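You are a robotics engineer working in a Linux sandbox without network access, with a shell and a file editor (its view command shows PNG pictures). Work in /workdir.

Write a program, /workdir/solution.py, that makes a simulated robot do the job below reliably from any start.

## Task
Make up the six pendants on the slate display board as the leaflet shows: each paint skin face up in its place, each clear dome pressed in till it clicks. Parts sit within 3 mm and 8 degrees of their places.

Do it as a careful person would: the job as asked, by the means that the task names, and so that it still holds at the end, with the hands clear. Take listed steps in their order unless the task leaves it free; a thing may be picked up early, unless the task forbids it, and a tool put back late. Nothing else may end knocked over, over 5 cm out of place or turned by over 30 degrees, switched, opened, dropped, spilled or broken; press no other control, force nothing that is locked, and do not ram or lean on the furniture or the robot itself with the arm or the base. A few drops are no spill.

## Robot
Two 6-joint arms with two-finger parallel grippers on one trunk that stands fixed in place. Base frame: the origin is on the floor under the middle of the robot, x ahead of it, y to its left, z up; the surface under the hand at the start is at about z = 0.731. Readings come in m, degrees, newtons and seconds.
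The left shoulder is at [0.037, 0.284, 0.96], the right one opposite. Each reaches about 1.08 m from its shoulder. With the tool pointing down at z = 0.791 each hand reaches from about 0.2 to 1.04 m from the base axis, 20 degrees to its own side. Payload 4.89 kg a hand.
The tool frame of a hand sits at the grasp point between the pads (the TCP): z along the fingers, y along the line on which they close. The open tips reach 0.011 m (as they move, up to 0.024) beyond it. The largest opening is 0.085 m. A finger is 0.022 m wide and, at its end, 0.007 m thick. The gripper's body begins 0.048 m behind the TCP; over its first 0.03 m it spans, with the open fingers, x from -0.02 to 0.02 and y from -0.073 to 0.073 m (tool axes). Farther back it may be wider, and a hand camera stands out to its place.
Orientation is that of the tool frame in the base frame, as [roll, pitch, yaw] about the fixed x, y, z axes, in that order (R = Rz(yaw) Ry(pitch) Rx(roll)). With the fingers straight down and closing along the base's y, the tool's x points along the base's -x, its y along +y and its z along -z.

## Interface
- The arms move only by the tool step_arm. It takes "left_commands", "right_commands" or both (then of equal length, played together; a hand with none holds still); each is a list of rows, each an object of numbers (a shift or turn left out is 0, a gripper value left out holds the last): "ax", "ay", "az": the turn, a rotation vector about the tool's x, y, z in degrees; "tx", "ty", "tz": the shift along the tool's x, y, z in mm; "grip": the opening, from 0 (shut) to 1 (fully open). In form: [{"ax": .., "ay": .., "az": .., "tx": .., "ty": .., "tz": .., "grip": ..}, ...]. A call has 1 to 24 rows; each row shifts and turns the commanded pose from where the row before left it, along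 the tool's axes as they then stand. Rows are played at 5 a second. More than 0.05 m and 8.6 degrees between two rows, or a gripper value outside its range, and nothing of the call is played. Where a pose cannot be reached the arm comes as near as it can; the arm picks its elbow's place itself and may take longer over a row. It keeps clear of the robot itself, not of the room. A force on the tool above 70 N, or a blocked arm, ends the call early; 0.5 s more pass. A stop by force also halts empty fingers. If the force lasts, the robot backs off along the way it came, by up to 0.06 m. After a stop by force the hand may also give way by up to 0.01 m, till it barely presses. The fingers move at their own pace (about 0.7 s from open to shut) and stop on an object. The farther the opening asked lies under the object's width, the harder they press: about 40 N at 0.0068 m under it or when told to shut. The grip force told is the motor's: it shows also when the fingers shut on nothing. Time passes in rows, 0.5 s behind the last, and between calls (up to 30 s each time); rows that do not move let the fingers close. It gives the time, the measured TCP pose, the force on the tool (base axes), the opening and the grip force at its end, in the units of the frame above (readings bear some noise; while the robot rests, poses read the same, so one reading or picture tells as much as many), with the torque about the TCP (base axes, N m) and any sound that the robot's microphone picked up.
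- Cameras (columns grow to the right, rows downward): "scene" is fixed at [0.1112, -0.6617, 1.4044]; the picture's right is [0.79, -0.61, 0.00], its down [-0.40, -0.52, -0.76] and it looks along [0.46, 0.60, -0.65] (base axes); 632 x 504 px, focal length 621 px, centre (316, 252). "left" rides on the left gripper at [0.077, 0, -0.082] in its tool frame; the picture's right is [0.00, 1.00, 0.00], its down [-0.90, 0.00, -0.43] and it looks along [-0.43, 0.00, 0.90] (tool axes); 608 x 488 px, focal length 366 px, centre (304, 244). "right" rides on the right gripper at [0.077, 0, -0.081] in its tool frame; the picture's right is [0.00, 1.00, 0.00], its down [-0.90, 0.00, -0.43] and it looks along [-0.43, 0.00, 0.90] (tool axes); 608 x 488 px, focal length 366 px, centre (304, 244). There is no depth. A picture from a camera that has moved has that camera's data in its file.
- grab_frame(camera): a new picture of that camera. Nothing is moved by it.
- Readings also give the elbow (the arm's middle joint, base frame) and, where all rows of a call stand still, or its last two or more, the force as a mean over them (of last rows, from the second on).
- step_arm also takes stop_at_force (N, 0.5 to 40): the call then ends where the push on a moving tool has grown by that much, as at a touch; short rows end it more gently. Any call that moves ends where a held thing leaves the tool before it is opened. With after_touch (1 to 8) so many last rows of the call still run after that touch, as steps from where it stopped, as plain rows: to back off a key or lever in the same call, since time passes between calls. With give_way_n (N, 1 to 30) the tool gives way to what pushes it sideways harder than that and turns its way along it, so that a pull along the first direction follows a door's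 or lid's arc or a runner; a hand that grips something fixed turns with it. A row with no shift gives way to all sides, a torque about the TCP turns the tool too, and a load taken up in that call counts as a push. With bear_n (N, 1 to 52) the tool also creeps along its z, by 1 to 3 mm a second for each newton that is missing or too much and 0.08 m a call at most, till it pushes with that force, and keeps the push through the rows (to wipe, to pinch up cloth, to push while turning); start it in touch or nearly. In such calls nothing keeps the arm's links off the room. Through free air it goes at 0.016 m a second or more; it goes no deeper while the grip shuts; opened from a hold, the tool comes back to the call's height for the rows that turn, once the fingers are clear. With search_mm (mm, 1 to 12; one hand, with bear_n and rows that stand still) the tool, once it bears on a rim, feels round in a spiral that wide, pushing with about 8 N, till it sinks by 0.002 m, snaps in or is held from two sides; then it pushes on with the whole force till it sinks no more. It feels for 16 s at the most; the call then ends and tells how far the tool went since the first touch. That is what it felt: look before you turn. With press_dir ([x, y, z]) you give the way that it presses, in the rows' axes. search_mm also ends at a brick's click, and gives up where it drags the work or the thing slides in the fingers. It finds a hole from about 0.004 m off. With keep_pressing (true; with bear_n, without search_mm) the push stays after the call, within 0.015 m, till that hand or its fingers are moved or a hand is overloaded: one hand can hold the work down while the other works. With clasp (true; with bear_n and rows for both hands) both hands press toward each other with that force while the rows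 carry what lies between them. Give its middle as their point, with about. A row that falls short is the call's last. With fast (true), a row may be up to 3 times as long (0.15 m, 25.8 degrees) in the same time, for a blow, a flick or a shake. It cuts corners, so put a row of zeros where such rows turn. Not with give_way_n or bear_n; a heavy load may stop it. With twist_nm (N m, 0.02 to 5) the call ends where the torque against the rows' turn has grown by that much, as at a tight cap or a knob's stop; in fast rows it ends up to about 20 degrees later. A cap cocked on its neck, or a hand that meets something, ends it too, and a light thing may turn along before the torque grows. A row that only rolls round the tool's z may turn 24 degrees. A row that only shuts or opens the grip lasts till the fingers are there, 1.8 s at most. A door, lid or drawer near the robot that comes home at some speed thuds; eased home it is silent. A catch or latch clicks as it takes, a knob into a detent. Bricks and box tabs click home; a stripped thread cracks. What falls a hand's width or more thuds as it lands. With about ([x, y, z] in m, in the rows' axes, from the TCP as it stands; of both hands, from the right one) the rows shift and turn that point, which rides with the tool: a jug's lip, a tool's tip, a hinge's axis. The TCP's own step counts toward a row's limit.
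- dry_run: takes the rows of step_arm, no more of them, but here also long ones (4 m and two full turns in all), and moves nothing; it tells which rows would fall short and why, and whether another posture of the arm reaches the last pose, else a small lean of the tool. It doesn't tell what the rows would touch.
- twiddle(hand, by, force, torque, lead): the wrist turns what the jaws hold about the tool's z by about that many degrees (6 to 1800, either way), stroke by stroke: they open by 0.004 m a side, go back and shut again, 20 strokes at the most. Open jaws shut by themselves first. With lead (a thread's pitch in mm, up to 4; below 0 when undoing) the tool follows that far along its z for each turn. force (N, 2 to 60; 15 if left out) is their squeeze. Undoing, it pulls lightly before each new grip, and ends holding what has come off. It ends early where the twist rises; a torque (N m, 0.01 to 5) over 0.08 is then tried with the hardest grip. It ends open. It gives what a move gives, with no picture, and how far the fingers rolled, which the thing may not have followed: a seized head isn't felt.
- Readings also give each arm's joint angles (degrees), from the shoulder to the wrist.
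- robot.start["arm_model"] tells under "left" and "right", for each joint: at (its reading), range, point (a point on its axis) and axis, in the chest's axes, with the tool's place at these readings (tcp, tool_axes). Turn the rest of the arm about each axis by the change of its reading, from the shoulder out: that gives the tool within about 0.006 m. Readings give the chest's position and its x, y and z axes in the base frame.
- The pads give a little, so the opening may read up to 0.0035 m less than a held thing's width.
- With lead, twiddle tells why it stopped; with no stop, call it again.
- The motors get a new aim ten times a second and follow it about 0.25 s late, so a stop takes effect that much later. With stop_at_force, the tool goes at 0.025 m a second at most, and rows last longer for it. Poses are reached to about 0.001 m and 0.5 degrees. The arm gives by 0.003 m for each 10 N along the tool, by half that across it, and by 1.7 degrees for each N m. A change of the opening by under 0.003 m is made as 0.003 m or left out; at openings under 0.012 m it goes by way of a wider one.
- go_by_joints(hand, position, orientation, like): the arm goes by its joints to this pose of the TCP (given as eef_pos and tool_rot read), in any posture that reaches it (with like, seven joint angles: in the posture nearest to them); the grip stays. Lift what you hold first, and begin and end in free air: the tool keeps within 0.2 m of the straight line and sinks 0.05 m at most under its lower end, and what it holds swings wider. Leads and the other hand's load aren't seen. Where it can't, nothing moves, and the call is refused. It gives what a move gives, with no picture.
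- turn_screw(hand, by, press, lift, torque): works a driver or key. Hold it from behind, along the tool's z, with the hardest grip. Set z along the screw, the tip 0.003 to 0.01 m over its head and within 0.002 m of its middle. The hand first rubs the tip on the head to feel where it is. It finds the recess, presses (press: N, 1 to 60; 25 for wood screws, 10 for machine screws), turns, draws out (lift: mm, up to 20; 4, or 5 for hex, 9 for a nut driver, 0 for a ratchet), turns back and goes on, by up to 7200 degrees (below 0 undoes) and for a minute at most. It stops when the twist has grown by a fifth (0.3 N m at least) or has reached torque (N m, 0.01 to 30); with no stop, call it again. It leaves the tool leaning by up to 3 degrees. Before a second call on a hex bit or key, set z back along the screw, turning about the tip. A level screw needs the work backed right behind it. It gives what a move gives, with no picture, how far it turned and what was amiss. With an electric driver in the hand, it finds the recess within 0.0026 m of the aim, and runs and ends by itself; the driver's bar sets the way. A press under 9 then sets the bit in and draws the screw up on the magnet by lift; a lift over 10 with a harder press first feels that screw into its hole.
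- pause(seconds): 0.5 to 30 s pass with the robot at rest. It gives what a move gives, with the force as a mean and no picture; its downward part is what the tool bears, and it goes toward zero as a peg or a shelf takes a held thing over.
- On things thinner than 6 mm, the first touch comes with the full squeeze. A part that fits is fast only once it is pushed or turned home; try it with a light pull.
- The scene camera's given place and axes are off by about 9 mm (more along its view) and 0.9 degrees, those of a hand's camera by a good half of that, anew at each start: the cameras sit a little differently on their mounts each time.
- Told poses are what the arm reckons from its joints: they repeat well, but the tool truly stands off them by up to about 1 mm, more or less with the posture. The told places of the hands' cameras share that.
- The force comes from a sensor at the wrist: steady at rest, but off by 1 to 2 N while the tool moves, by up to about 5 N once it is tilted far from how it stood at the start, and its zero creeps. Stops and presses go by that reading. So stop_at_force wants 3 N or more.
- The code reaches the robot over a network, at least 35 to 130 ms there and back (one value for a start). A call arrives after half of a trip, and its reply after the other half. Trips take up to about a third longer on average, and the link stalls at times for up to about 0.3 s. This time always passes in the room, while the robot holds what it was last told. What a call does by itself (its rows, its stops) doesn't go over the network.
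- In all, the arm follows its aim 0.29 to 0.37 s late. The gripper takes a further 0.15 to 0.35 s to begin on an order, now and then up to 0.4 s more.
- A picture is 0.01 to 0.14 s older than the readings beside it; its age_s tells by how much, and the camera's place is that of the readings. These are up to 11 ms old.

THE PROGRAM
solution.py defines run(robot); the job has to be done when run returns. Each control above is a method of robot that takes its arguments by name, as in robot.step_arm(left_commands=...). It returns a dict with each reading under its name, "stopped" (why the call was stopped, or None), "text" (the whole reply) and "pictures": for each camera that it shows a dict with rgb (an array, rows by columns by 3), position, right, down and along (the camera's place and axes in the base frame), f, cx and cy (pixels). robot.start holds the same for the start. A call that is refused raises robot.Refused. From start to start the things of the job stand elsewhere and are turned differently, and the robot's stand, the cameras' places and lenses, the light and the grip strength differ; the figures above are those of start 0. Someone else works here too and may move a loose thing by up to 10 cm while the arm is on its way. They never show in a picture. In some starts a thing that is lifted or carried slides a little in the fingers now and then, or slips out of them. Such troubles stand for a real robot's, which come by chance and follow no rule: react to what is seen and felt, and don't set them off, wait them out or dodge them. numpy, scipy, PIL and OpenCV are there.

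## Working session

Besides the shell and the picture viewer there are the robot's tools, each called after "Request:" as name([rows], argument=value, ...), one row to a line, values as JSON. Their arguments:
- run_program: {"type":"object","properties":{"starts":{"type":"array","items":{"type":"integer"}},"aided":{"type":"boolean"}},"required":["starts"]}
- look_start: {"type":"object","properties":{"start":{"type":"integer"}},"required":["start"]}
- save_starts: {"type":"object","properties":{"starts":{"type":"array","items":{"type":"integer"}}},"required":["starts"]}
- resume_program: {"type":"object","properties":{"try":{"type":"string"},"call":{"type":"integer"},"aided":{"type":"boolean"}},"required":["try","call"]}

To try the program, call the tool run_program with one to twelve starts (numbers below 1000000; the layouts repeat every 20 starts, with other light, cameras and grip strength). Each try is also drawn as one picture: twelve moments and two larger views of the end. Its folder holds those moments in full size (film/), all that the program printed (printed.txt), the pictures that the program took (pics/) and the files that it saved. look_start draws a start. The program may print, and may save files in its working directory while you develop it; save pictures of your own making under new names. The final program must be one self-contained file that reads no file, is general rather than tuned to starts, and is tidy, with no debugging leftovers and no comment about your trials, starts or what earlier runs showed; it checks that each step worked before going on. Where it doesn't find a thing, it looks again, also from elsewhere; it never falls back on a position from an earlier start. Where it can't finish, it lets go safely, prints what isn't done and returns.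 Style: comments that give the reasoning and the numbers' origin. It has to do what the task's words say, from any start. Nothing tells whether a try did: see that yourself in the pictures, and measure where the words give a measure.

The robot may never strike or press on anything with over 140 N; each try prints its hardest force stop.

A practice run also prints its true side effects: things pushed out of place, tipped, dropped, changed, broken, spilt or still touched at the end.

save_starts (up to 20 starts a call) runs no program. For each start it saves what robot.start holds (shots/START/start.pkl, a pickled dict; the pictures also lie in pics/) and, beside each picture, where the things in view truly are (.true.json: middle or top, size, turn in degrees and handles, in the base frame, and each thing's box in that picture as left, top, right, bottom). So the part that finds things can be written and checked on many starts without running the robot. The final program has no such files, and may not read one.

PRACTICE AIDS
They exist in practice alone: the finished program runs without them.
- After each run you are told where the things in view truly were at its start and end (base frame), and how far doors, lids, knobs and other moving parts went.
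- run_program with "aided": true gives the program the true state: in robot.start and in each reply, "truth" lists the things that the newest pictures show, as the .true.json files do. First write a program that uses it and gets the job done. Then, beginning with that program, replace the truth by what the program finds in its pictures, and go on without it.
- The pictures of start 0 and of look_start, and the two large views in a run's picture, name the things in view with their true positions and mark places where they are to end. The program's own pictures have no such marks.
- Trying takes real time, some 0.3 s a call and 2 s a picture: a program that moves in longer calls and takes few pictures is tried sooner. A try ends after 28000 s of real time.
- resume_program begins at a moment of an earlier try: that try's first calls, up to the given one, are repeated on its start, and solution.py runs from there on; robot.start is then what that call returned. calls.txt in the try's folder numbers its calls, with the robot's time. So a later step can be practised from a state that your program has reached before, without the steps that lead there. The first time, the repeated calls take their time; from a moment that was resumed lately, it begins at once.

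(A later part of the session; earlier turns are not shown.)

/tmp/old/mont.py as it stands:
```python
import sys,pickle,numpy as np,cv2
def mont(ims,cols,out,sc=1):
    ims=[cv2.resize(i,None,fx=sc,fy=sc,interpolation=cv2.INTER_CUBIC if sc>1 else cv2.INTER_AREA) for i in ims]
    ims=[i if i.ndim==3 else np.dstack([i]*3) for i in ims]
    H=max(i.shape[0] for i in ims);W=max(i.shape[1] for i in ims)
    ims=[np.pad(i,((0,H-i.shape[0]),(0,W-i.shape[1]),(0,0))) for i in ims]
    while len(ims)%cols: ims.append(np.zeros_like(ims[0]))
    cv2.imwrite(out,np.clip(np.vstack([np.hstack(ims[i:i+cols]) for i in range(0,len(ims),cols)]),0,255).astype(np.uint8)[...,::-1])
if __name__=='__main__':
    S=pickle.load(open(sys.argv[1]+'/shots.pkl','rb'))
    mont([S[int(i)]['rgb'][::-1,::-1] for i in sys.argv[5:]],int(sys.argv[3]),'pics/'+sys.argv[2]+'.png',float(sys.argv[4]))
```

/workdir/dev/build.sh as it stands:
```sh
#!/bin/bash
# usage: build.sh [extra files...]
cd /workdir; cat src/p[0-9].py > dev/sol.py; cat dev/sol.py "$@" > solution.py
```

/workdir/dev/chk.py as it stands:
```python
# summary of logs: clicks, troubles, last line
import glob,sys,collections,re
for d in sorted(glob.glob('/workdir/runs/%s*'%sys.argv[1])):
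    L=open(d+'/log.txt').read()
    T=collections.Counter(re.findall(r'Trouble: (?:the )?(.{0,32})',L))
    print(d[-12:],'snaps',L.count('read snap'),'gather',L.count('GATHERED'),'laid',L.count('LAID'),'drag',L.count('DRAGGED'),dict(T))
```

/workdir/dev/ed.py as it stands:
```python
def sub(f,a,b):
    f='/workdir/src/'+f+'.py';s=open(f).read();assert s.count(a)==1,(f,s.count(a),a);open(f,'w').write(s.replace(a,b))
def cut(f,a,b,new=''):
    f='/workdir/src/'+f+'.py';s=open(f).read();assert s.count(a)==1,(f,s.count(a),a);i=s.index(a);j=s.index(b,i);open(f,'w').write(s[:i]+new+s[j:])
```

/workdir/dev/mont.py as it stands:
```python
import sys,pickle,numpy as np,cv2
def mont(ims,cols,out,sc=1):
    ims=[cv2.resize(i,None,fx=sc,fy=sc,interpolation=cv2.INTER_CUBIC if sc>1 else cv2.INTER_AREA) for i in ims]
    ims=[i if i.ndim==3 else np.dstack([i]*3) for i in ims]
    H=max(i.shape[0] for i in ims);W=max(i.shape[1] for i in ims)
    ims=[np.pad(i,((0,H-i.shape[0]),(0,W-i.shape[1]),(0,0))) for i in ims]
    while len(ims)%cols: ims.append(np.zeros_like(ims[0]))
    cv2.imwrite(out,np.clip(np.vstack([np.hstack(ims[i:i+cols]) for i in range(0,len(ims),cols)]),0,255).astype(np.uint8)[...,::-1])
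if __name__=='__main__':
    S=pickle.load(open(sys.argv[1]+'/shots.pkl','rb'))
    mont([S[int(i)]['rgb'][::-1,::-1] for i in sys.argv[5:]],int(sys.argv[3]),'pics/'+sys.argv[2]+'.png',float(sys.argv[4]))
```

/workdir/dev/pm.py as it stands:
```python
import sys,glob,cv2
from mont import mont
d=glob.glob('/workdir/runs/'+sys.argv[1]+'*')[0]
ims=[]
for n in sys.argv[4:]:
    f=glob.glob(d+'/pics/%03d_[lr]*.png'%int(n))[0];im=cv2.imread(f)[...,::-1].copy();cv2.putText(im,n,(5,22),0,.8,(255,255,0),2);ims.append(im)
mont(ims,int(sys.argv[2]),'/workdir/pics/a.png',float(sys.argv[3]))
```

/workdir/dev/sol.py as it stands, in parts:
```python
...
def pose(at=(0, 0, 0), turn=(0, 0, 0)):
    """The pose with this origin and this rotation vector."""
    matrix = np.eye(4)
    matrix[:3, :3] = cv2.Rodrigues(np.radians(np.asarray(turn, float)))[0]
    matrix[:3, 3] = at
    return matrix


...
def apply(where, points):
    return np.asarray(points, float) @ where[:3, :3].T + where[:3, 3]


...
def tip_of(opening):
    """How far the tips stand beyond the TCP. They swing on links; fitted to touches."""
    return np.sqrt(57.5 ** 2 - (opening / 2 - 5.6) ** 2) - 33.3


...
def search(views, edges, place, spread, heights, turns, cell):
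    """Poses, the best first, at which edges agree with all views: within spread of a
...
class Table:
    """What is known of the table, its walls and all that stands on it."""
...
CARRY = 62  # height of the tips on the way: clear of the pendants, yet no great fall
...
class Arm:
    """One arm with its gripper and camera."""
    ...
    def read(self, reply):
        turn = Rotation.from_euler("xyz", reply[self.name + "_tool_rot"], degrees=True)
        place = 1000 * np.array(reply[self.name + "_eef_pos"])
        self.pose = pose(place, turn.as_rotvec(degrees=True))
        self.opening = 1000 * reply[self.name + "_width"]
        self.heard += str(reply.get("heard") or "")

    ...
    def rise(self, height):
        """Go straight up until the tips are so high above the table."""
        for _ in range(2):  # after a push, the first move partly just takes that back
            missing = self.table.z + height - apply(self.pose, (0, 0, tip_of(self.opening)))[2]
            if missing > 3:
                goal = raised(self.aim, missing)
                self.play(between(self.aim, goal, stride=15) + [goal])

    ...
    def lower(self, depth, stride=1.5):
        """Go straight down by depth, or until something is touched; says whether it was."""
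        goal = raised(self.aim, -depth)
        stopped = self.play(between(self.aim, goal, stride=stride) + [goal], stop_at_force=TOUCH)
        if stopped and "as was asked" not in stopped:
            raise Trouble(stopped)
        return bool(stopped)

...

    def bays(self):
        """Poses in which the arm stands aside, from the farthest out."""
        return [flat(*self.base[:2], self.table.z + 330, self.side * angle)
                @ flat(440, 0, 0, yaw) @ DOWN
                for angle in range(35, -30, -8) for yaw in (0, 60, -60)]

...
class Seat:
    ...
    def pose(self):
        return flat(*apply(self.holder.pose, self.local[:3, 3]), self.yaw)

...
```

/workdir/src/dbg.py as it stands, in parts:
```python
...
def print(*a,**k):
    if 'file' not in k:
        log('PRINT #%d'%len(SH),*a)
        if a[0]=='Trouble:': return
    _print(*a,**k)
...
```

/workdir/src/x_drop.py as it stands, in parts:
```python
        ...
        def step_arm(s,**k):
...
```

View /workdir/pics/a.png

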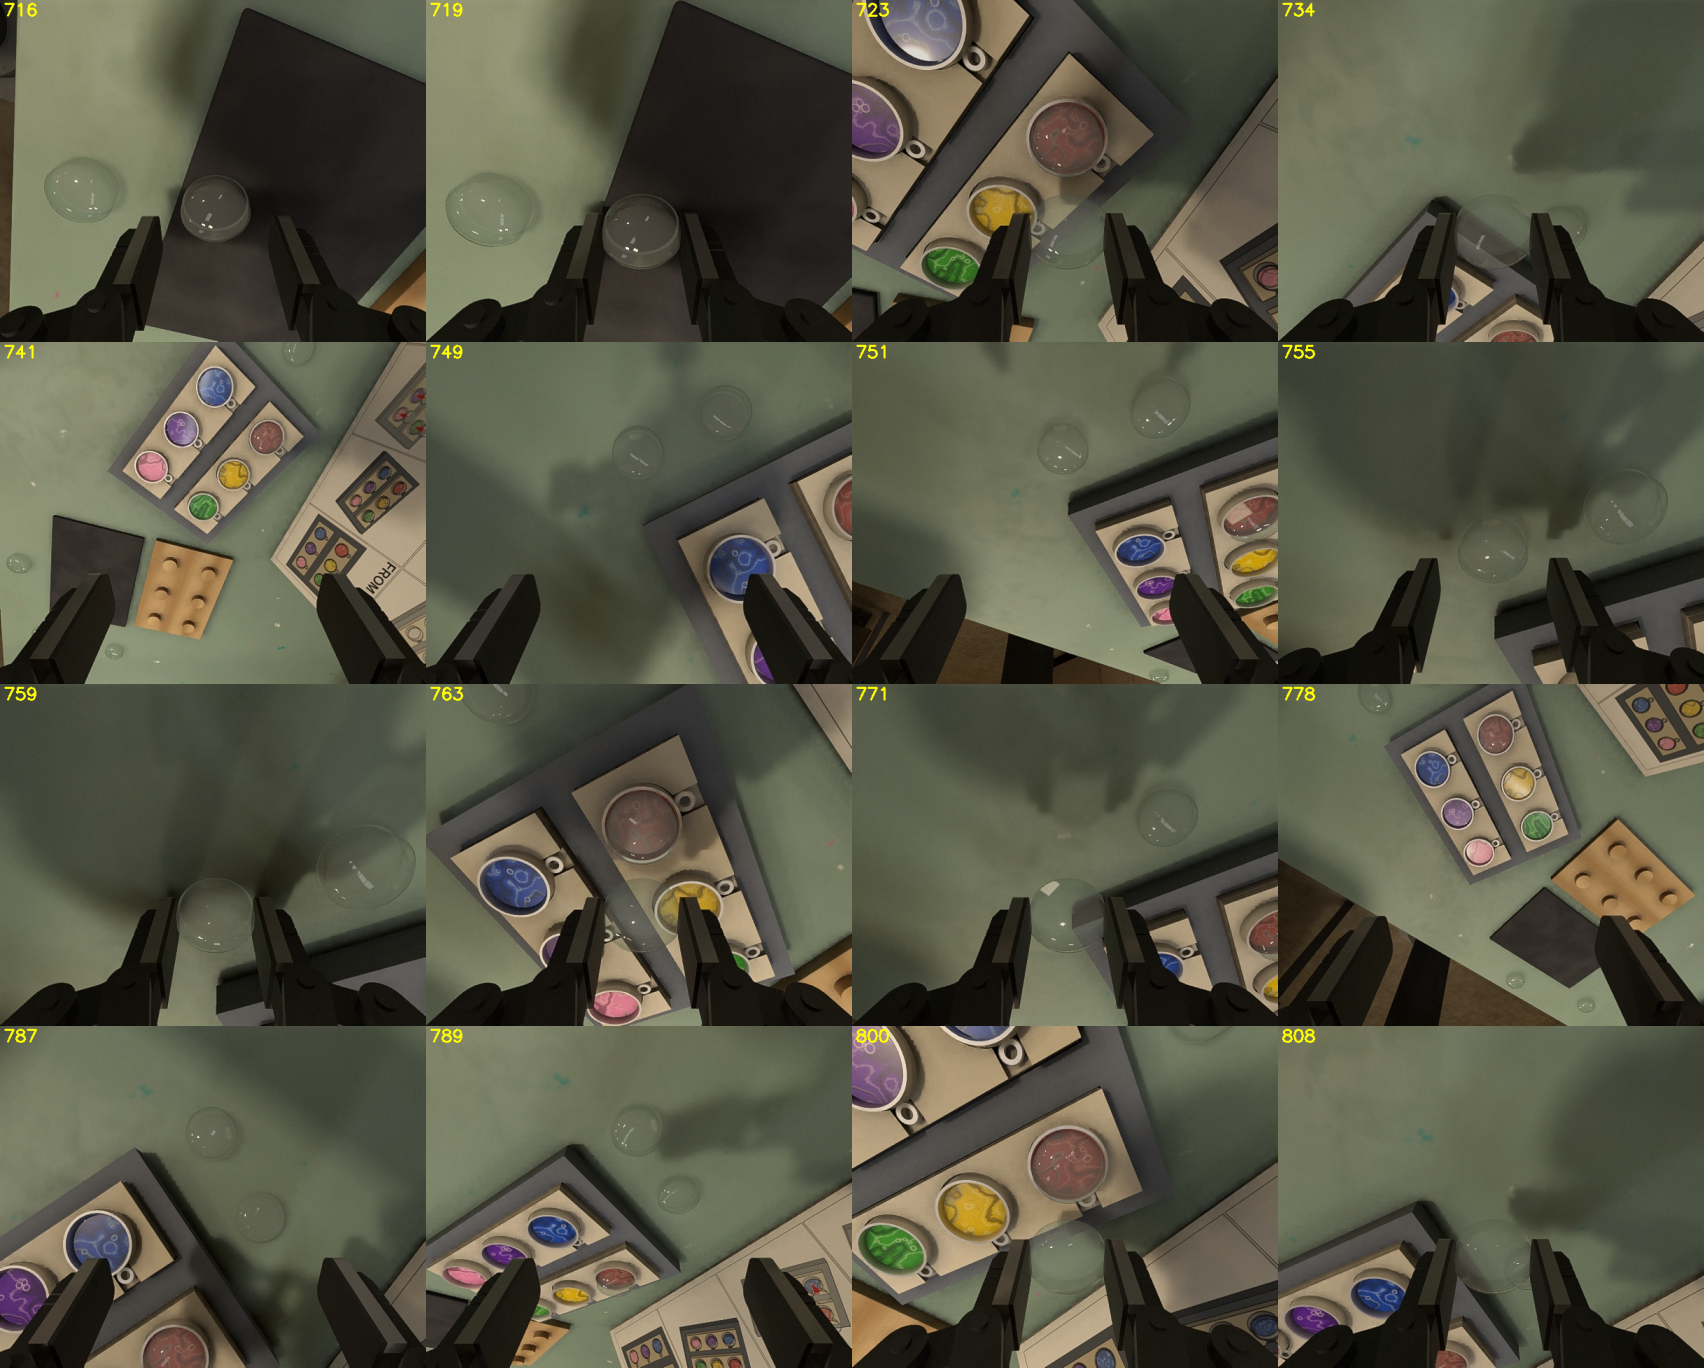

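```bash
cd /workdir; sed -n 595,690p runs/042_start405/calls.txt | awk '{printf "%s:%s%s ", $1,$2,($4=="grab_frame"?"P":"")}'; dev/build.sh src/dbg.py
```

```text
595:1106.6P 596:1108.0 597:1109.1 598:1111.0 599:1113.0 600:1114.9 601:1116.9 602:1118.2 603:1119.3 604:1121.4 605:1122.5 606:1122.6P 607:1123.8 608:1124.9 609:1130.0 610:1131.7 611:1133.4 612:1136.5 613:1136.5P 614:1141.3 615:1143.7 616:1145.6 617:1148.3 618:1149.7 619:1155.5 620:1155.5P 621:1157.7 622:1157.7P 623:1160.5 624:1162.4 625:1164.6 626:1164.6P 627:1166.6 628:1168.7 629:1171.1 630:1171.2P 631:1172.9 632:1174.9 633:1176.0 634:1176.0P 635:1177.5 636:1178.6 637:1180.5 638:1182.5 639:1184.4 640:1186.3 641:1187.7 642:1188.8 643:1190.9 644:1192.0 645:1192.1P 646:1193.3 647:1194.4 648:1199.5 649:1201.3 650:1203.0 651:1206.1 652:1206.1P 653:1210.8 654:1213.1 655:1215.0 656:1217.7 657:1219.1 658:1222.5 659:1222.5P 660:1224.7 661:1224.7P 662:1227.7 663:1229.6 664:1231.7 665:1231.8P 666:1233.9 667:1236.3 668:1236.4P 669:1238.1 670:1241.7 671:1242.8 672:1242.9P 673:1244.3 674:1245.4 675:1247.3 676:1249.3 677:1251.2 678:1253.1 679:1254.2 680:1255.4 681:1257.7 682:1258.8 683:1258.9P 684:1260.1 685:1261.2 686:1266.3 687:1267.9 688:1269.6 689:1272.7 690:1272.7P 
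```

Request:
run_program(starts=[405], aided=true)

```text
start 405: the program ran to its end; ended at 1316 s after 723 calls; force stops 0; side effects: none; picture: runs/043_start405/film.png
truly, at the start (base frame, m): slate display board middle [0.804, 0.184, 0.734], turned -123.0 degrees; display strip middle [0.631, 0.225, 0.732], turned -99.0 degrees; display strip middle [0.916, 0.424, 0.732], turned 92.0 degrees; pendant bezel middle [0.871, 0.575, 0.731], turned 1.0 degrees; red paint skin disc middle [0.828, -0.007, 0.746], turned -99.0 degrees; pendant bezel middle [0.605, 0.368, 0.731], turned 137.0 degrees; yellow paint skin disc middle [0.808, -0.13, 0.746], turned -99.0 degrees; pendant bezel middle [0.545, 0.155, 0.731], turned -7.0 degrees; green paint skin disc middle [0.766, 0.003, 0.746], turned -99.0 degrees; pendant bezel middle [0.754, 0.614, 0.731], turned -143.0 degrees; blue paint skin disc middle [0.747, -0.12, 0.746], turned -99.0 degrees; pendant bezel middle [0.664, 0.529, 0.731], turned -126.0 degrees; purple paint skin disc middle [0.757, -0.059, 0.746], turned -99.0 degrees; pendant bezel middle [0.745, 0.521, 0.731], turned 82.0 degrees; pink paint skin disc middle [0.818, -0.068, 0.746], turned -99.0 degrees; clear dome middle [0.596, -0.031, 0.739], turned 83.0 degrees
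truly, at the end (base frame, m): slate display board middle [0.805, 0.184, 0.734], turned -123.0 degrees; display strip middle [0.839, 0.162, 0.745], turned -123.0 degrees; display strip middle [0.772, 0.205, 0.745], turned -123.0 degrees; pendant bezel middle [0.773, 0.205, 0.754], turned -123.0 degrees; red paint skin disc middle [0.867, 0.214, 0.753], turned -124.0 degrees; pendant bezel middle [0.871, 0.211, 0.754], turned -124.0 degrees; yellow paint skin disc middle [0.834, 0.165, 0.753], turned -124.0 degrees; pendant bezel middle [0.839, 0.162, 0.754], turned -122.0 degrees; green paint skin disc middle [0.804, 0.116, 0.753], turned -122.0 degrees; pendant bezel middle [0.741, 0.156, 0.754], turned -123.0 degrees; blue paint skin disc middle [0.8, 0.256, 0.753], turned -121.0 degrees; pendant bezel middle [0.804, 0.253, 0.754], turned -123.0 degrees; purple paint skin disc middle [0.769, 0.208, 0.753], turned -122.0 degrees; pendant bezel middle [0.809, 0.114, 0.754], turned -122.0 degrees; pink paint skin disc middle [0.736, 0.158, 0.753], turned -123.0 degrees; clear dome middle [0.835, 0.165, 0.763], turned 82.0 degrees
All six pendants are made up.
```

```bash
cd /workdir; python - <<'E'
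import glob
P=sorted((int(f.split('/')[-1].split('_')[0]),f[-9:-4]) for f in glob.glob('runs/042_start405/pics/*.png'))[3:]
C=[l.split() for l in open('runs/042_start405/calls.txt')]
k=0;prev=0
for c in C:
    lab=''
    if c[3]=='grab_frame': lab='P%d%s'%P[k];k+=1
    if 480<=int(c[0])<=590: print('%s:%.1f%s'%(c[0],float(c[1])-prev,lab),end=' ')
    prev=float(c[1])
E
cd dev; python pm.py 042_start405 4 0.7 516 518 521 524 530 534 538 580 582 584 586 607
```

```text
480:0.1P524right 481:7.1 482:2.2 483:1.9 484:2.1 485:0.1P530right 486:1.9 487:2.1 488:2.4 489:0.1P534right 490:1.8 491:3.5 492:1.1 493:0.1P538right 494:1.4 495:1.1 496:1.9 497:2.0 498:2.7 499:1.7 500:1.4 501:5.5 502:1.1 503:4.3 504:2.6 505:1.9 506:2.7 507:1.3 508:3.0 509:2.1 510:1.9 511:2.2 512:1.9 513:1.7 514:1.3 515:3.2 516:1.7 517:1.9 518:2.2 519:1.7 520:1.7 521:1.4 522:1.1 523:1.9 524:2.0 525:2.7 526:1.3 527:1.2 528:1.3 529:1.9 530:2.8 531:1.3 532:3.9 533:0.0P580_left 534:2.2 535:0.1P582_left 536:3.7 537:0.1P584_left 538:9.4 539:0.1P586_left 540:5.1 541:2.3 542:1.9 543:2.7 544:1.4 545:3.0 546:0.0P593_left 547:2.2 548:0.1P595_left 549:2.9 550:1.9 551:2.2 552:0.0P599_left 553:2.2 554:2.6 555:0.1P602_left 556:1.8 557:3.7 558:1.1 559:0.1P607_left 560:1.4 561:1.1 562:2.0 563:1.9 564:1.2 565:1.2 566:2.1 567:1.1 568:0.1P616_left 569:1.2 570:1.1 571:5.1 572:1.8 573:1.7 574:3.1 575:0.1P623_left 576:4.6 577:2.4 578:1.9 579:2.7 580:1.4 581:4.8 582:0.0P630_left 583:2.2 584:0.1P632_left 585:3.8 586:2.1 587:2.1 588:0.1P636_left 589:2.1 590:2.6 
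```

View /workdir/pics/a.png

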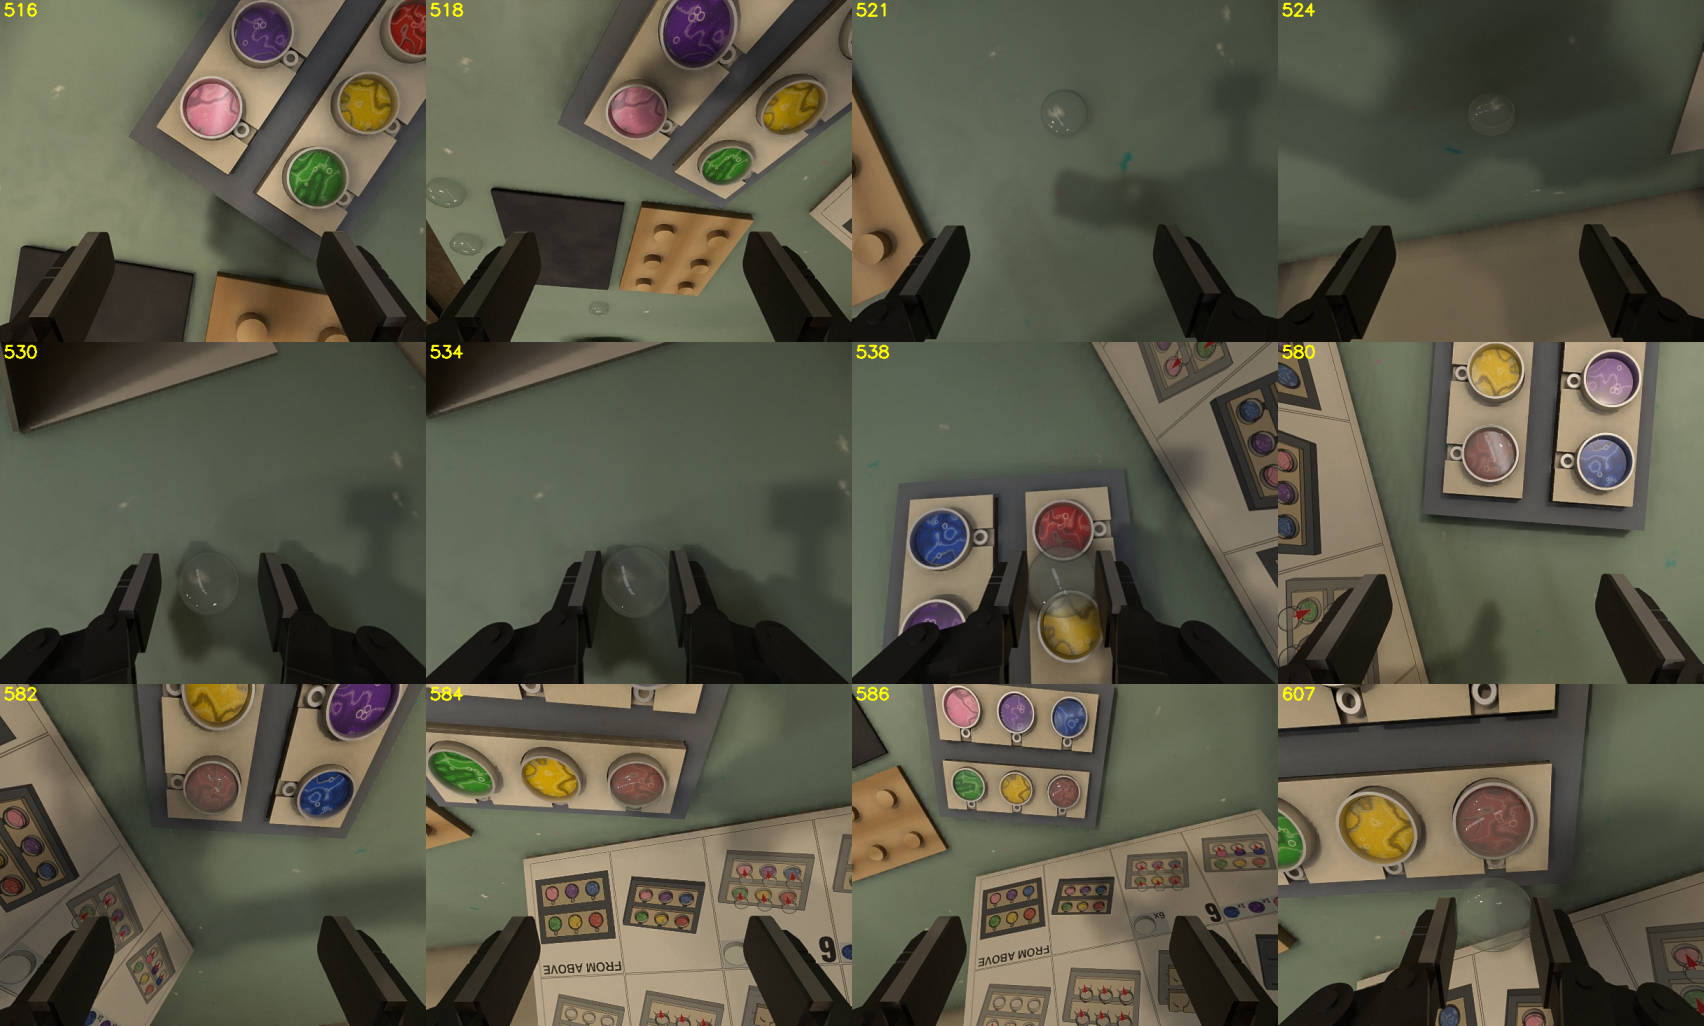

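```bash
cd /workdir; cat > src/x_res.py <<'E'


def run(robot):
    t=Table();a=Arm(robot,'left',t);b=Arm(robot,'right',t);a.other,b.other=b,a
    print(robot.start['text'][:900])
    for h in (a,b): print(h.name,np.round(apply(h.pose,(0,0,tip_of(h.opening))),1),h.opening)
    for x in robot.grab_frame(camera='left').get('truth') or []:
        if 'centre' in x: print(x['name'],x['centre'],x['foot_top_z'],x['tilt'])
E
dev/build.sh src/x_res.py; grep -E "calibrate|survey|Trouble" runs/043_start405/log.txt | cut -c1-200; grep -B3 "press " runs/043_start405/log.txt | grep "lower" | grep -v foot;  python - <<'E'
import glob
P=sorted((int(f.split('/')[-1].split('_')[0]),f[-9:-4]) for f in glob.glob('runs/042_start405/pics/*.png'))[3:]
C=[l.split() for l in open('runs/042_start405/calls.txt')]
k=0;prev=0
for c in C:
    lab=''
    if c[3]=='grab_frame': lab='P%d%s'%P[k];k+=1
    if 20<=int(c[0])<=120: print('%s:%.1f%s'%(c[0],float(c[1])-prev,lab),end=' ')
    prev=float(c[1])
E
```

```text
 104.6 calibrate right [ 3.49 -2.88 -0.24  0.09 -0.34  0.72] on skin rest (787.2 -63.7 725.4 y80.6 t0.3) 
 146.3 calibrate left [ 1.42 -2.08 13.46 -0.2  -0.12 -0.23] on strip (630.8 224.6 725.0 y-98.6 t0.2) TRUE d(-0.2 -0.4) foot725 y-99 t0
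 178.6 survey z 725.4 strip(631,223) board(804,183) strip(910,424) skin rest(789,-63) mat(643,-53) bezel(543,149) dome(540,-196) dome(600,-33) blue(755,-112) bezel(605,370) pink(820,-69) purple(758,-6
1229.4 PRINT #153 Trouble: the bezel is not where it was
 839.2 lower touch True tips 46.1
 907.5 lower touch True tips 45.9
 984.0 lower touch False tips 45.9
1021.2 lower touch True tips 46.1
1070.6 lower touch False tips 45.9
1108.4 lower touch True tips 46.0
1158.1 lower touch False tips 46.0
1195.4 lower touch True tips 46.1
1259.1 lower touch False tips 43.9
1305.2 lower touch True tips 46.2
20:3.0 21:0.0P26right 22:4.4 23:0.1P29right 24:5.5 25:2.6 26:0.0P33right 27:2.2 28:0.1P35right 29:3.7 30:0.1P38right 31:3.8 32:0.0P40right 33:2.2 34:0.1P43right 35:6.9 36:0.0P46right 37:6.8 38:0.1P49right 39:4.4 40:0.0P51right 41:5.6 42:2.5 43:0.1P55right 44:2.2 45:0.0P57right 46:3.8 47:0.0P60right 48:3.8 49:0.1P62right 50:2.1 51:0.1P64right 52:6.4 53:0.1P67right 54:7.6 55:0.1P70right 56:5.5 57:1.0 58:0.0P73right 59:5.6 60:2.9 61:0.1P77right 62:2.2 63:0.0P79right 64:3.8 65:0.1P82right 66:3.7 67:0.1P84right 68:2.2 69:0.0P86right 70:7.6 71:2.3 72:2.4 73:2.6 74:1.8 75:5.1 76:3.5 77:0.1P96_left 78:2.2 79:0.0P98_left 80:3.4 81:0.1P100_left 82:2.1 83:0.1P103_left 84:3.8 85:0.0P105_left 86:3.8 87:0.1P107_left 88:2.1 89:0.1P109_left 90:7.1 91:2.6 92:2.3 93:2.6 94:1.7 95:32.2 96:0.0P118_left 97:4.7 98:0.1P120_left 99:2.1 100:0.1P122_left 101:6.7 102:1.7 103:2.1 104:0.1P127_left 105:1.9 106:2.4 107:0.1P130_left 108:1.7 109:2.8 110:1.1 111:0.1P134_left 112:1.4 113:1.1 114:2.1 115:2.5 116:2.0 117:1.9 118:1.9 119:2.0 120:2.5 
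```

Request:
resume_program(try="042_start405", call=506, aided=true)

```text
start 405: the program crashed; ended at 939 s after 0 calls; force stops 0; side effects: pend dome4 is still touched; picture: runs/044_start405/film.png
truly, at the start (base frame, m): slate display board middle [0.804, 0.184, 0.734], turned -123.0 degrees; display strip middle [0.631, 0.225, 0.732], turned -99.0 degrees; display strip middle [0.916, 0.424, 0.732], turned 92.0 degrees; pendant bezel middle [0.871, 0.575, 0.731], turned 1.0 degrees; red paint skin disc middle [0.828, -0.007, 0.746], turned -99.0 degrees; pendant bezel middle [0.605, 0.368, 0.731], turned 137.0 degrees; yellow paint skin disc middle [0.808, -0.13, 0.746], turned -99.0 degrees; pendant bezel middle [0.545, 0.155, 0.731], turned -7.0 degrees; green paint skin disc middle [0.766, 0.003, 0.746], turned -99.0 degrees; pendant bezel middle [0.754, 0.614, 0.731], turned -143.0 degrees; blue paint skin disc middle [0.747, -0.12, 0.746], turned -99.0 degrees; pendant bezel middle [0.664, 0.529, 0.731], turned -126.0 degrees; purple paint skin disc middle [0.757, -0.059, 0.746], turned -99.0 degrees; pendant bezel middle [0.745, 0.521, 0.731], turned 82.0 degrees; pink paint skin disc middle [0.818, -0.068, 0.746], turned -99.0 degrees; clear dome middle [0.596, -0.031, 0.739], turned 83.0 degrees
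truly, at the end (base frame, m): slate display board middle [0.804, 0.184, 0.734], turned -123.0 degrees; display strip middle [0.838, 0.162, 0.745], turned -123.0 degrees; display strip middle [0.77, 0.206, 0.745], turned -123.0 degrees; pendant bezel middle [0.771, 0.205, 0.754], turned -124.0 degrees; pendant bezel middle [0.87, 0.21, 0.754], turned -123.0 degrees; yellow paint skin disc middle [0.836, 0.163, 0.753], turned -122.0 degrees; pendant bezel middle [0.84, 0.161, 0.754], turned -123.0 degrees; green paint skin disc middle [0.804, 0.115, 0.753], turned -122.0 degrees; pendant bezel middle [0.739, 0.157, 0.754], turned -123.0 degrees; blue paint skin disc middle [0.799, 0.257, 0.753], turned -122.0 degrees; pendant bezel middle [0.803, 0.254, 0.754], turned -123.0 degrees; purple paint skin disc middle [0.768, 0.209, 0.753], turned -122.0 degrees; pendant bezel middle [0.808, 0.112, 0.754], turned -123.0 degrees; pink paint skin disc middle [0.736, 0.159, 0.753], turned -122.0 degrees; clear dome middle [0.596, -0.031, 0.739], turned 83.0 degrees; clear dome middle [0.545, 0.054, 0.733], turned 83.0 degrees
Traceback (most recent call last):
  File "solution.py", line 2079, in run
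    t=Table();a=Arm(robot,'left',t);b=Arm(robot,'right',t);a.other,b.other=b,a
                ~~~^^^^^^^^^^^^^^^^
  File "solution.py", line 1086, in __init__
    self.mount = inv(self.pose) @ View(robot.start["pictures"][name], self).told
                                       ~~~~~~~~~~~~~~~~~~~~~~~^^^^^^
KeyError: 'left'
```

```bash
cd /workdir; cat > src/x_res.py <<'E'


def run(robot):
    print(robot.start['text'][:700])
    print('tips',1000*robot.start['left_eef_pos'][2]-tip_of(1000*robot.start['left_width']))
    robot.step_arm(left_commands=[{'tz':-30,'grip':1}]*3+[{}]*3)
    for x in robot.grab_frame(camera='left').get('truth') or []:
        if 'centre' in x: print(x['name'],x['centre'],x['foot_top_z'],x['tilt'])
E
dev/build.sh src/x_res.py; sed -n '/=== dome of the red/,$p' runs/043_start405/log.txt | grep -E "lower|press|read|gather|find|pick " | cut -c1-120
```

```text
 798.1 find === dome of the red pendant try 1 #121 (546.2 52.5 725.6 y0.0 t0.2)
 803.6 pick left cost 0.0 open 49 tool (544.9 53.5 751.6 y-101.2 t180.0) -> (866.1 214.1 781.9 y-103.7 t180.0)
 812.4 lower touch False tips 4.9
 828.6 lower touch False tips 34.7 foot 31.7
 839.2 lower touch True tips 46.1
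 843.1 read snap None F[-6.2, 0.7, 26.0]
 844.8 press True
 844.8 find === dome of the yellow pendant try 1 #126 (600.8 -33.8 726.7 y-0.0 t0.1)
 868.9 pick left cost 0.0 open 49 tool (596.6 -30.7 757.6 y33.8 t180.0) -> (835.5 164.0 781.9 y31.3 t180.0)
 878.2 lower touch False tips 10.8
 894.5 lower touch False tips 34.8 foot 31.6
 907.5 lower touch True tips 45.9
 913.3 read snap None F[-10.4, 2.1, 38.3]
 915.0 press True
 915.0 find === dome of the green pendant try 1 #133 (974.2 -129.4 729.1 y0.0 t0.3)
 931.1 pick right cost 23.5 open 49 tool (976.4 -125.0 753.5 y11.2 t164.0) -> (802.2 116.4 783.8 y8.8 t164.0)
 943.6 lower touch False tips 8.1
 965.9 lower touch True tips 38.0 foot 31.9
 984.0 lower touch False tips 45.9
 985.4 press False
 994.1 lower touch False tips 40.0
1008.2 lower touch False tips 39.9
1013.2 gather GATHERED
1021.2 lower touch True tips 46.1
1027.0 read snap None F[-6.9, -0.1, 37.9]
1028.7 press True
1028.7 find === dome of the blue pendant try 1 #138 (528.3 -36.5 725.7 y0.0 t0.3)
1033.5 pick left cost 0.0 open 49 tool (527.7 -36.6 751.6 y11.3 t180.0) -> (797.9 256.9 781.9 y8.8 t180.0)
1042.9 lower touch False tips 4.8
1059.8 lower touch False tips 34.7 foot 31.7
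1070.6 lower touch False tips 45.9
1072.0 press False
1081.3 lower touch False tips 40.3
1095.5 lower touch False tips 40.1
1100.5 gather GATHERED
1108.4 lower touch True tips 46.0
1112.3 read snap None F[-3.5, 0.1, 25.9]
1114.0 press True
1114.0 find === dome of the purple pendant try 1 #143 (672.6 -229.4 730.0 y0.0 t0.3)
1121.0 pick left cost 4.8 open 49 tool (673.0 -228.5 751.6 y-146.2 t180.0) -> (766.9 208.0 781.9 y-148.7 t180.0)
1130.5 lower touch False tips 5.2
1147.3 lower touch False tips 35.0 foot 31.3
1158.1 lower touch False tips 46.0
1159.4 press False
1168.3 lower touch False tips 39.8
1182.2 lower touch False tips 40.3
1187.2 gather GATHERED
1195.4 lower touch True tips 46.1
1201.2 read snap None F[-8.1, 1.5, 38.2]
1202.9 press True
1202.9 find === dome of the pink pendant try 1 #148 (540.8 -196.5 729.7 y0.0 t0.1)
1208.5 pick left cost 0.0 open 49 tool (540.4 -197.3 751.6 y11.3 t180.0) -> (735.7 159.4 781.9 y8.8 t180.0)
1220.0 lower touch False tips 4.9
1240.7 lower touch True tips 3.7 foot 0.5
1259.1 lower touch False tips 43.9
1260.4 press False
1260.4 find === dome of the pink pendant try 2 #155 (652.1 94.9 725.4 y-2.5 t0.0)
1264.9 pick left cost 0.4 open 49 tool (650.9 93.5 751.6 y11.3 t180.0) -> (735.7 159.4 781.9 y8.8 t180.0)
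1280.1 lower touch False tips 5.0
1294.6 lower touch False tips 35.1 foot 30.7
1305.2 lower touch True tips 46.2
1309.0 read snap None F[-3.6, 1.6, 27.0]
1310.8 press True
```

Request:
resume_program(try="042_start405", call=506, aided=true)

```text
start 405: the program ran to its end; ended at 941 s after 2 calls; force stops 0; side effects: none; picture: runs/045_start405/film.png
truly, at the start (base frame, m): slate display board middle [0.804, 0.184, 0.734], turned -123.0 degrees; display strip middle [0.631, 0.225, 0.732], turned -99.0 degrees; display strip middle [0.916, 0.424, 0.732], turned 92.0 degrees; pendant bezel middle [0.871, 0.575, 0.731], turned 1.0 degrees; red paint skin disc middle [0.828, -0.007, 0.746], turned -99.0 degrees; pendant bezel middle [0.605, 0.368, 0.731], turned 137.0 degrees; yellow paint skin disc middle [0.808, -0.13, 0.746], turned -99.0 degrees; pendant bezel middle [0.545, 0.155, 0.731], turned -7.0 degrees; green paint skin disc middle [0.766, 0.003, 0.746], turned -99.0 degrees; pendant bezel middle [0.754, 0.614, 0.731], turned -143.0 degrees; blue paint skin disc middle [0.747, -0.12, 0.746], turned -99.0 degrees; pendant bezel middle [0.664, 0.529, 0.731], turned -126.0 degrees; purple paint skin disc middle [0.757, -0.059, 0.746], turned -99.0 degrees; pendant bezel middle [0.745, 0.521, 0.731], turned 82.0 degrees; pink paint skin disc middle [0.818, -0.068, 0.746], turned -99.0 degrees; clear dome middle [0.596, -0.031, 0.739], turned 83.0 degrees
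truly, at the end (base frame, m): slate display board middle [0.804, 0.184, 0.734], turned -123.0 degrees; display strip middle [0.838, 0.162, 0.745], turned -123.0 degrees; display strip middle [0.77, 0.206, 0.745], turned -123.0 degrees; pendant bezel middle [0.771, 0.205, 0.754], turned -124.0 degrees; red paint skin disc middle [0.866, 0.213, 0.753], turned -124.0 degrees; pendant bezel middle [0.87, 0.21, 0.754], turned -123.0 degrees; yellow paint skin disc middle [0.836, 0.163, 0.753], turned -122.0 degrees; pendant bezel middle [0.84, 0.161, 0.754], turned -123.0 degrees; green paint skin disc middle [0.804, 0.115, 0.753], turned -122.0 degrees; pendant bezel middle [0.739, 0.157, 0.754], turned -123.0 degrees; blue paint skin disc middle [0.799, 0.257, 0.753], turned -122.0 degrees; pendant bezel middle [0.803, 0.254, 0.754], turned -123.0 degrees; purple paint skin disc middle [0.768, 0.209, 0.753], turned -122.0 degrees; pendant bezel middle [0.808, 0.112, 0.754], turned -123.0 degrees; pink paint skin disc middle [0.736, 0.159, 0.753], turned -122.0 degrees; clear dome middle [0.596, -0.031, 0.739], turned 83.0 degrees
time: 939.4
left_eef_pos: [0.8677, 0.2132, 0.7952]
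left_tool_rot: [-179.8, 0.1, -155.9]
left_ft_force: [0.2, -0.6, 3.3]
left_torque: [0.09, 0.09, 0.01]
left_width: 0.0
left_grasp_force: 31.9
left_joint angles: [5.1, 57.8, 0.0, 54.7, 112.7, 89.9, 29.2]
left_elbow: [0.418, 0.3811, 1.1869]
right_eef_pos: [0.4209, -0.6724, 1.0558]
right_tool_rot: [-179.7, -0.1, 145.1]
right_ft_force: [-0.4, -0.9, 1.8]
right_torque: [0.17, -0.05, 0.0]
right_width: 0.0404
right_grasp_force: 0.1
right_joint angles: [-52.5, -8.6, 0.0, 110.7, 102.2, 90.3, -17.6]
right_elbow: [0.0271, -0.3649, 1.3798]
left joints allow a turn about the tool's z of: [200.0, -140.0]
chest position: [-0.0, -0.0001, 0.96]
chest axes: [[1.
tips 771.2733453712347
slate display board [0.804, 0.184, 0.734] [0.725, 0.743] 0
display strip [0.838, 0.162, 0.745] [0.738, 0.752] 0
display strip [0.77, 0.206, 0.745] [0.738, 0.752] 0
pendant bezel [0.771, 0.205, 0.754] [0.748, 0.76] 0
red paint skin disc [0.866, 0.213, 0.753] [0.751, 0.755] 0
pendant bezel [0.87, 0.21, 0.754] [0.748, 0.76] 0
yellow paint skin disc [0.836, 0.163, 0.753] [0.751, 0.755] 0
pendant bezel [0.84, 0.161, 0.754] [0.748, 0.76] 0
green paint skin disc [0.804, 0.115, 0.753] [0.751, 0.755] 0
pendant bezel [0.739, 0.157, 0.754] [0.748, 0.76] 0
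blue paint skin disc [0.799, 0.257, 0.753] [0.751, 0.755] 0
pendant bezel [0.803, 0.254, 0.754] [0.748, 0.76] 0
purple paint skin disc [0.768, 0.209, 0.753] [0.751, 0.755] 0
pendant bezel [0.808, 0.112, 0.754] [0.748, 0.76] 0
pink paint skin disc [0.736, 0.159, 0.753] [0.751, 0.755] 0
clear dome [0.596, -0.031, 0.739] [0.731, 0.746] 0
```

```bash
cd /workdir/dev; python - <<'E'
import glob,re,numpy as np
A=[];odd=[]
for f in sorted(glob.glob('../runs/0[1-4]*/log.txt')):
    if f[8:11]<'018': continue
    L=open(f).read().split('\n');row=[]
    for i,l in enumerate(L):
        if re.search(r' press (True|False)',l):
            j=max(k for k in range(i) if ' lower ' in L[k]);m=re.search(r'touch (\w+) tips ([\d.]+)',L[j])
            h=float(m[2]);ok='True' in l
            if ok: A.append(h)
            elif h>44.8: odd.append((f[8:20],m[1],h))
print(len(A),np.percentile(A,[0,1,5,25,50,75,95,99,100]));print(odd)
E
grep -n "lower(" ../src/p[45].py
```

```text
449 [45.2  45.2  45.7  46.1  46.4  46.7  47.36 47.8  48.  ]
[('018_start207', 'False', 46.2), ('023_start207', 'False', 45.8), ('025_start212', 'False', 46.1), ('025_start216', 'False', 45.4), ('025_start216', 'False', 45.3), ('026_start221', 'True', 45.6), ('028_start222', 'True', 50.3), ('028_start222', 'True', 50.1), ('028_start224', 'True', 48.1), ('028_start224', 'True', 48.1), ('028_start224', 'True', 47.7), ('028_start224', 'True', 48.1), ('028_start224', 'True', 48.0), ('028_start224', 'True', 47.8), ('028_start224', 'True', 47.9), ('028_start224', 'True', 48.1), ('028_start224', 'True', 48.1), ('028_start224', 'True', 48.0), ('028_start227', 'False', 45.3), ('028_start227', 'False', 45.2), ('028_start227', 'False', 45.3), ('028_start227', 'False', 45.3), ('031_start264', 'False', 45.9), ('031_start270', 'False',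 45.7), ('031_start275', 'False', 45.9), ('035_start292', 'False', 45.3), ('043_start405', 'False', 45.9), ('043_start405', 'False', 45.9), ('043_start405', 'False', 46.0)]
../src/p4.py:204:    def lower(self, depth, stride=1.5):
../src/p4.py:340:        if self.lower(14):
../src/p5.py:326:        if not arm.lower(8 + np.ptp(hull[:, 2])):
../src/p5.py:388:        arm.lower(above, 3)
../src/p5.py:439:        arm.lower(arm.aim[2, 3] - height + 2, 3)
../src/p5.py:479:            arm.lower(8 + depth + 1.5)
../src/p5.py:519:            if not arm.lower(10, 2):
../src/p5.py:532:            if arm.lower(15):
../src/p5.py:546:        if arm.lower(12) and arm.pose[2, 3] - tip_of(0) - home[2] < 3.2:
../src/p5.py:619:            arm.lower(CARRY + 20, 3)
```

```bash
cd /workdir/dev; python - <<'E'
from ed import *
sub('p4','''    def bays(self):''','''    def feel(self, depth=0):
        """From such a stand, the height at which the shut tips meet something, down to so far
        under the point. They aim 8 mm lower: a stretched arm yields by 4 before a touch is told."""
        touched = self.lower(10 + depth + 8)
        return self.pose[2, 3] - tip_of(0) if touched else -np.inf

    def bays(self):''')
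sub('p4','''        if self.lower(14):
            heights.append(self.pose[2, 3] - tip_of(0) - shape.height)
        self.rise(CARRY)
        if not heights or abs(''','''        heights.append(self.feel() - shape.height)
        self.rise(CARRY)
        if abs(''')
sub('p5','''        if not arm.lower(8 + np.ptp(hull[:, 2])):
''','''        if arm.feel(np.ptp(hull[:, 2])) < hull[:, 2].min() + 1.8:
''')
sub('p5','''            if arm.lower(15):
''','''            if abs(arm.feel() - face[2]) < 4:
''')
sub('p5','''        if arm.lower(12) and arm.pose[2, 3] - tip_of(0) - home[2] < 3.2:
''','''        if abs(arm.feel() - home[2]) < 3.7:
''')
E
python chk.py 031; python chk.py 035; python chk.py 038; python pm.py 042_start405 4 0.7 26 29 33 35 38 40 43 46 49 51 55 57
```

```text
031_start260 snaps 6 gather 0 laid 1 drag 0 {'part is not under the fingers': 1, 'part is no longer where it was s': 1, 'part does not sit in its seat': 1}
031_start261 snaps 6 gather 0 laid 0 drag 0 {'part is not under the fingers': 1, 'part is no longer where it was s': 1}
031_start262 snaps 6 gather 0 laid 1 drag 0 {'part has slipped out': 2, 'fingers did not close on the par': 1}
031_start263 snaps 6 gather 0 laid 2 drag 0 {'part is not under the fingers': 1}
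031_start264 snaps 6 gather 2 laid 0 drag 0 {}
031_start267 snaps 6 gather 0 laid 1 drag 0 {}
031_start270 snaps 6 gather 1 laid 0 drag 0 {'arm fell short of its goal': 1, 'part has slipped out': 1}
031_start273 snaps 6 gather 0 laid 3 drag 0 {'part has slipped out': 1, 'fingers did not close on the par': 1}
031_start275 snaps 6 gather 2 laid 0 drag 0 {'part is not under the fingers': 1, 'part is no longer where it was s': 1, 'part has slipped out': 1}
031_start277 snaps 6 gather 0 laid 1 drag 0 {'part does not sit in its seat': 1}
031_start278 snaps 6 gather 0 laid 1 drag 0 {'part has slipped out': 1}
031_start279 snaps 6 gather 0 laid 1 drag 0 {'part has slipped out': 3}
035_start285 snaps 6 gather 1 laid 0 drag 0 {'part does not sit in its seat': 1}
035_start286 snaps 0 gather 0 laid 0 drag 0 {'board and its leaflet were not f': 2}
035_start288 snaps 6 gather 0 laid 5 drag 1 {'part has slipped out': 3, 'part is not under the fingers': 1, 'part is no longer where it was s': 2, 'fingers did not close on the par': 1, 'there is no free way for the arm': 1}
035_start289 snaps 6 gather 0 laid 0 drag 0 {}
035_start291 snaps 6 gather 0 laid 1 drag 0 {}
035_start292 snaps 6 gather 1 laid 0 drag 0 {'part has slipped out': 1}
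035_start294 snaps 6 gather 1 laid 2 drag 0 {'part does not sit in its seat': 1, 'part has slipped out': 2}
035_start296 snaps 6 gather 0 laid 1 drag 0 {}
035_start300 snaps 6 gather 0 laid 0 drag 0 {}
035_start301 snaps 6 gather 0 laid 2 drag 0 {'part does not sit in its seat': 1, 'part has slipped out': 1}
035_start303 snaps 6 gather 0 laid 1 drag 0 {}
035_start318 snaps 6 gather 0 laid 2 drag 0 {'part does not sit in its seat': 1, 'part has slipped out': 1}
038_start286 snaps 6 gather 0 laid 2 drag 0 {'part does not sit in its seat': 1}
038_start322 snaps 6 gather 0 laid 0 drag 0 {'part is not under the fingers': 1}
038_start324 snaps 6 gather 0 laid 1 drag 0 {}
038_start326 snaps 6 gather 0 laid 1 drag 0 {'part is not under the fingers': 1, 'part is no longer where it was s': 1, 'fingers did not close on the par': 1}
038_start327 snaps 6 gather 0 laid 0 drag 0 {}
038_start330 snaps 6 gather 1 laid 1 drag 0 {'part is not under the fingers': 1, 'part does not sit in its seat': 1}
038_start333 snaps 6 gather 0 laid 3 drag 0 {'part has slipped out': 5, 'fingers did not close on the par': 1}
038_start335 snaps 6 gather 1 laid 1 drag 0 {'part is not under the fingers': 2}
038_start337 snaps 6 gather 1 laid 2 drag 0 {'part has slipped out': 2}
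038_start339 snaps 6 gather 1 laid 1 drag 0 {'part has slipped out': 1}
038_start346 snaps 6 gather 0 laid 1 drag 0 {'part has slipped out': 1}
038_start350 snaps 6 gather 0 laid 0 drag 0 {}
```

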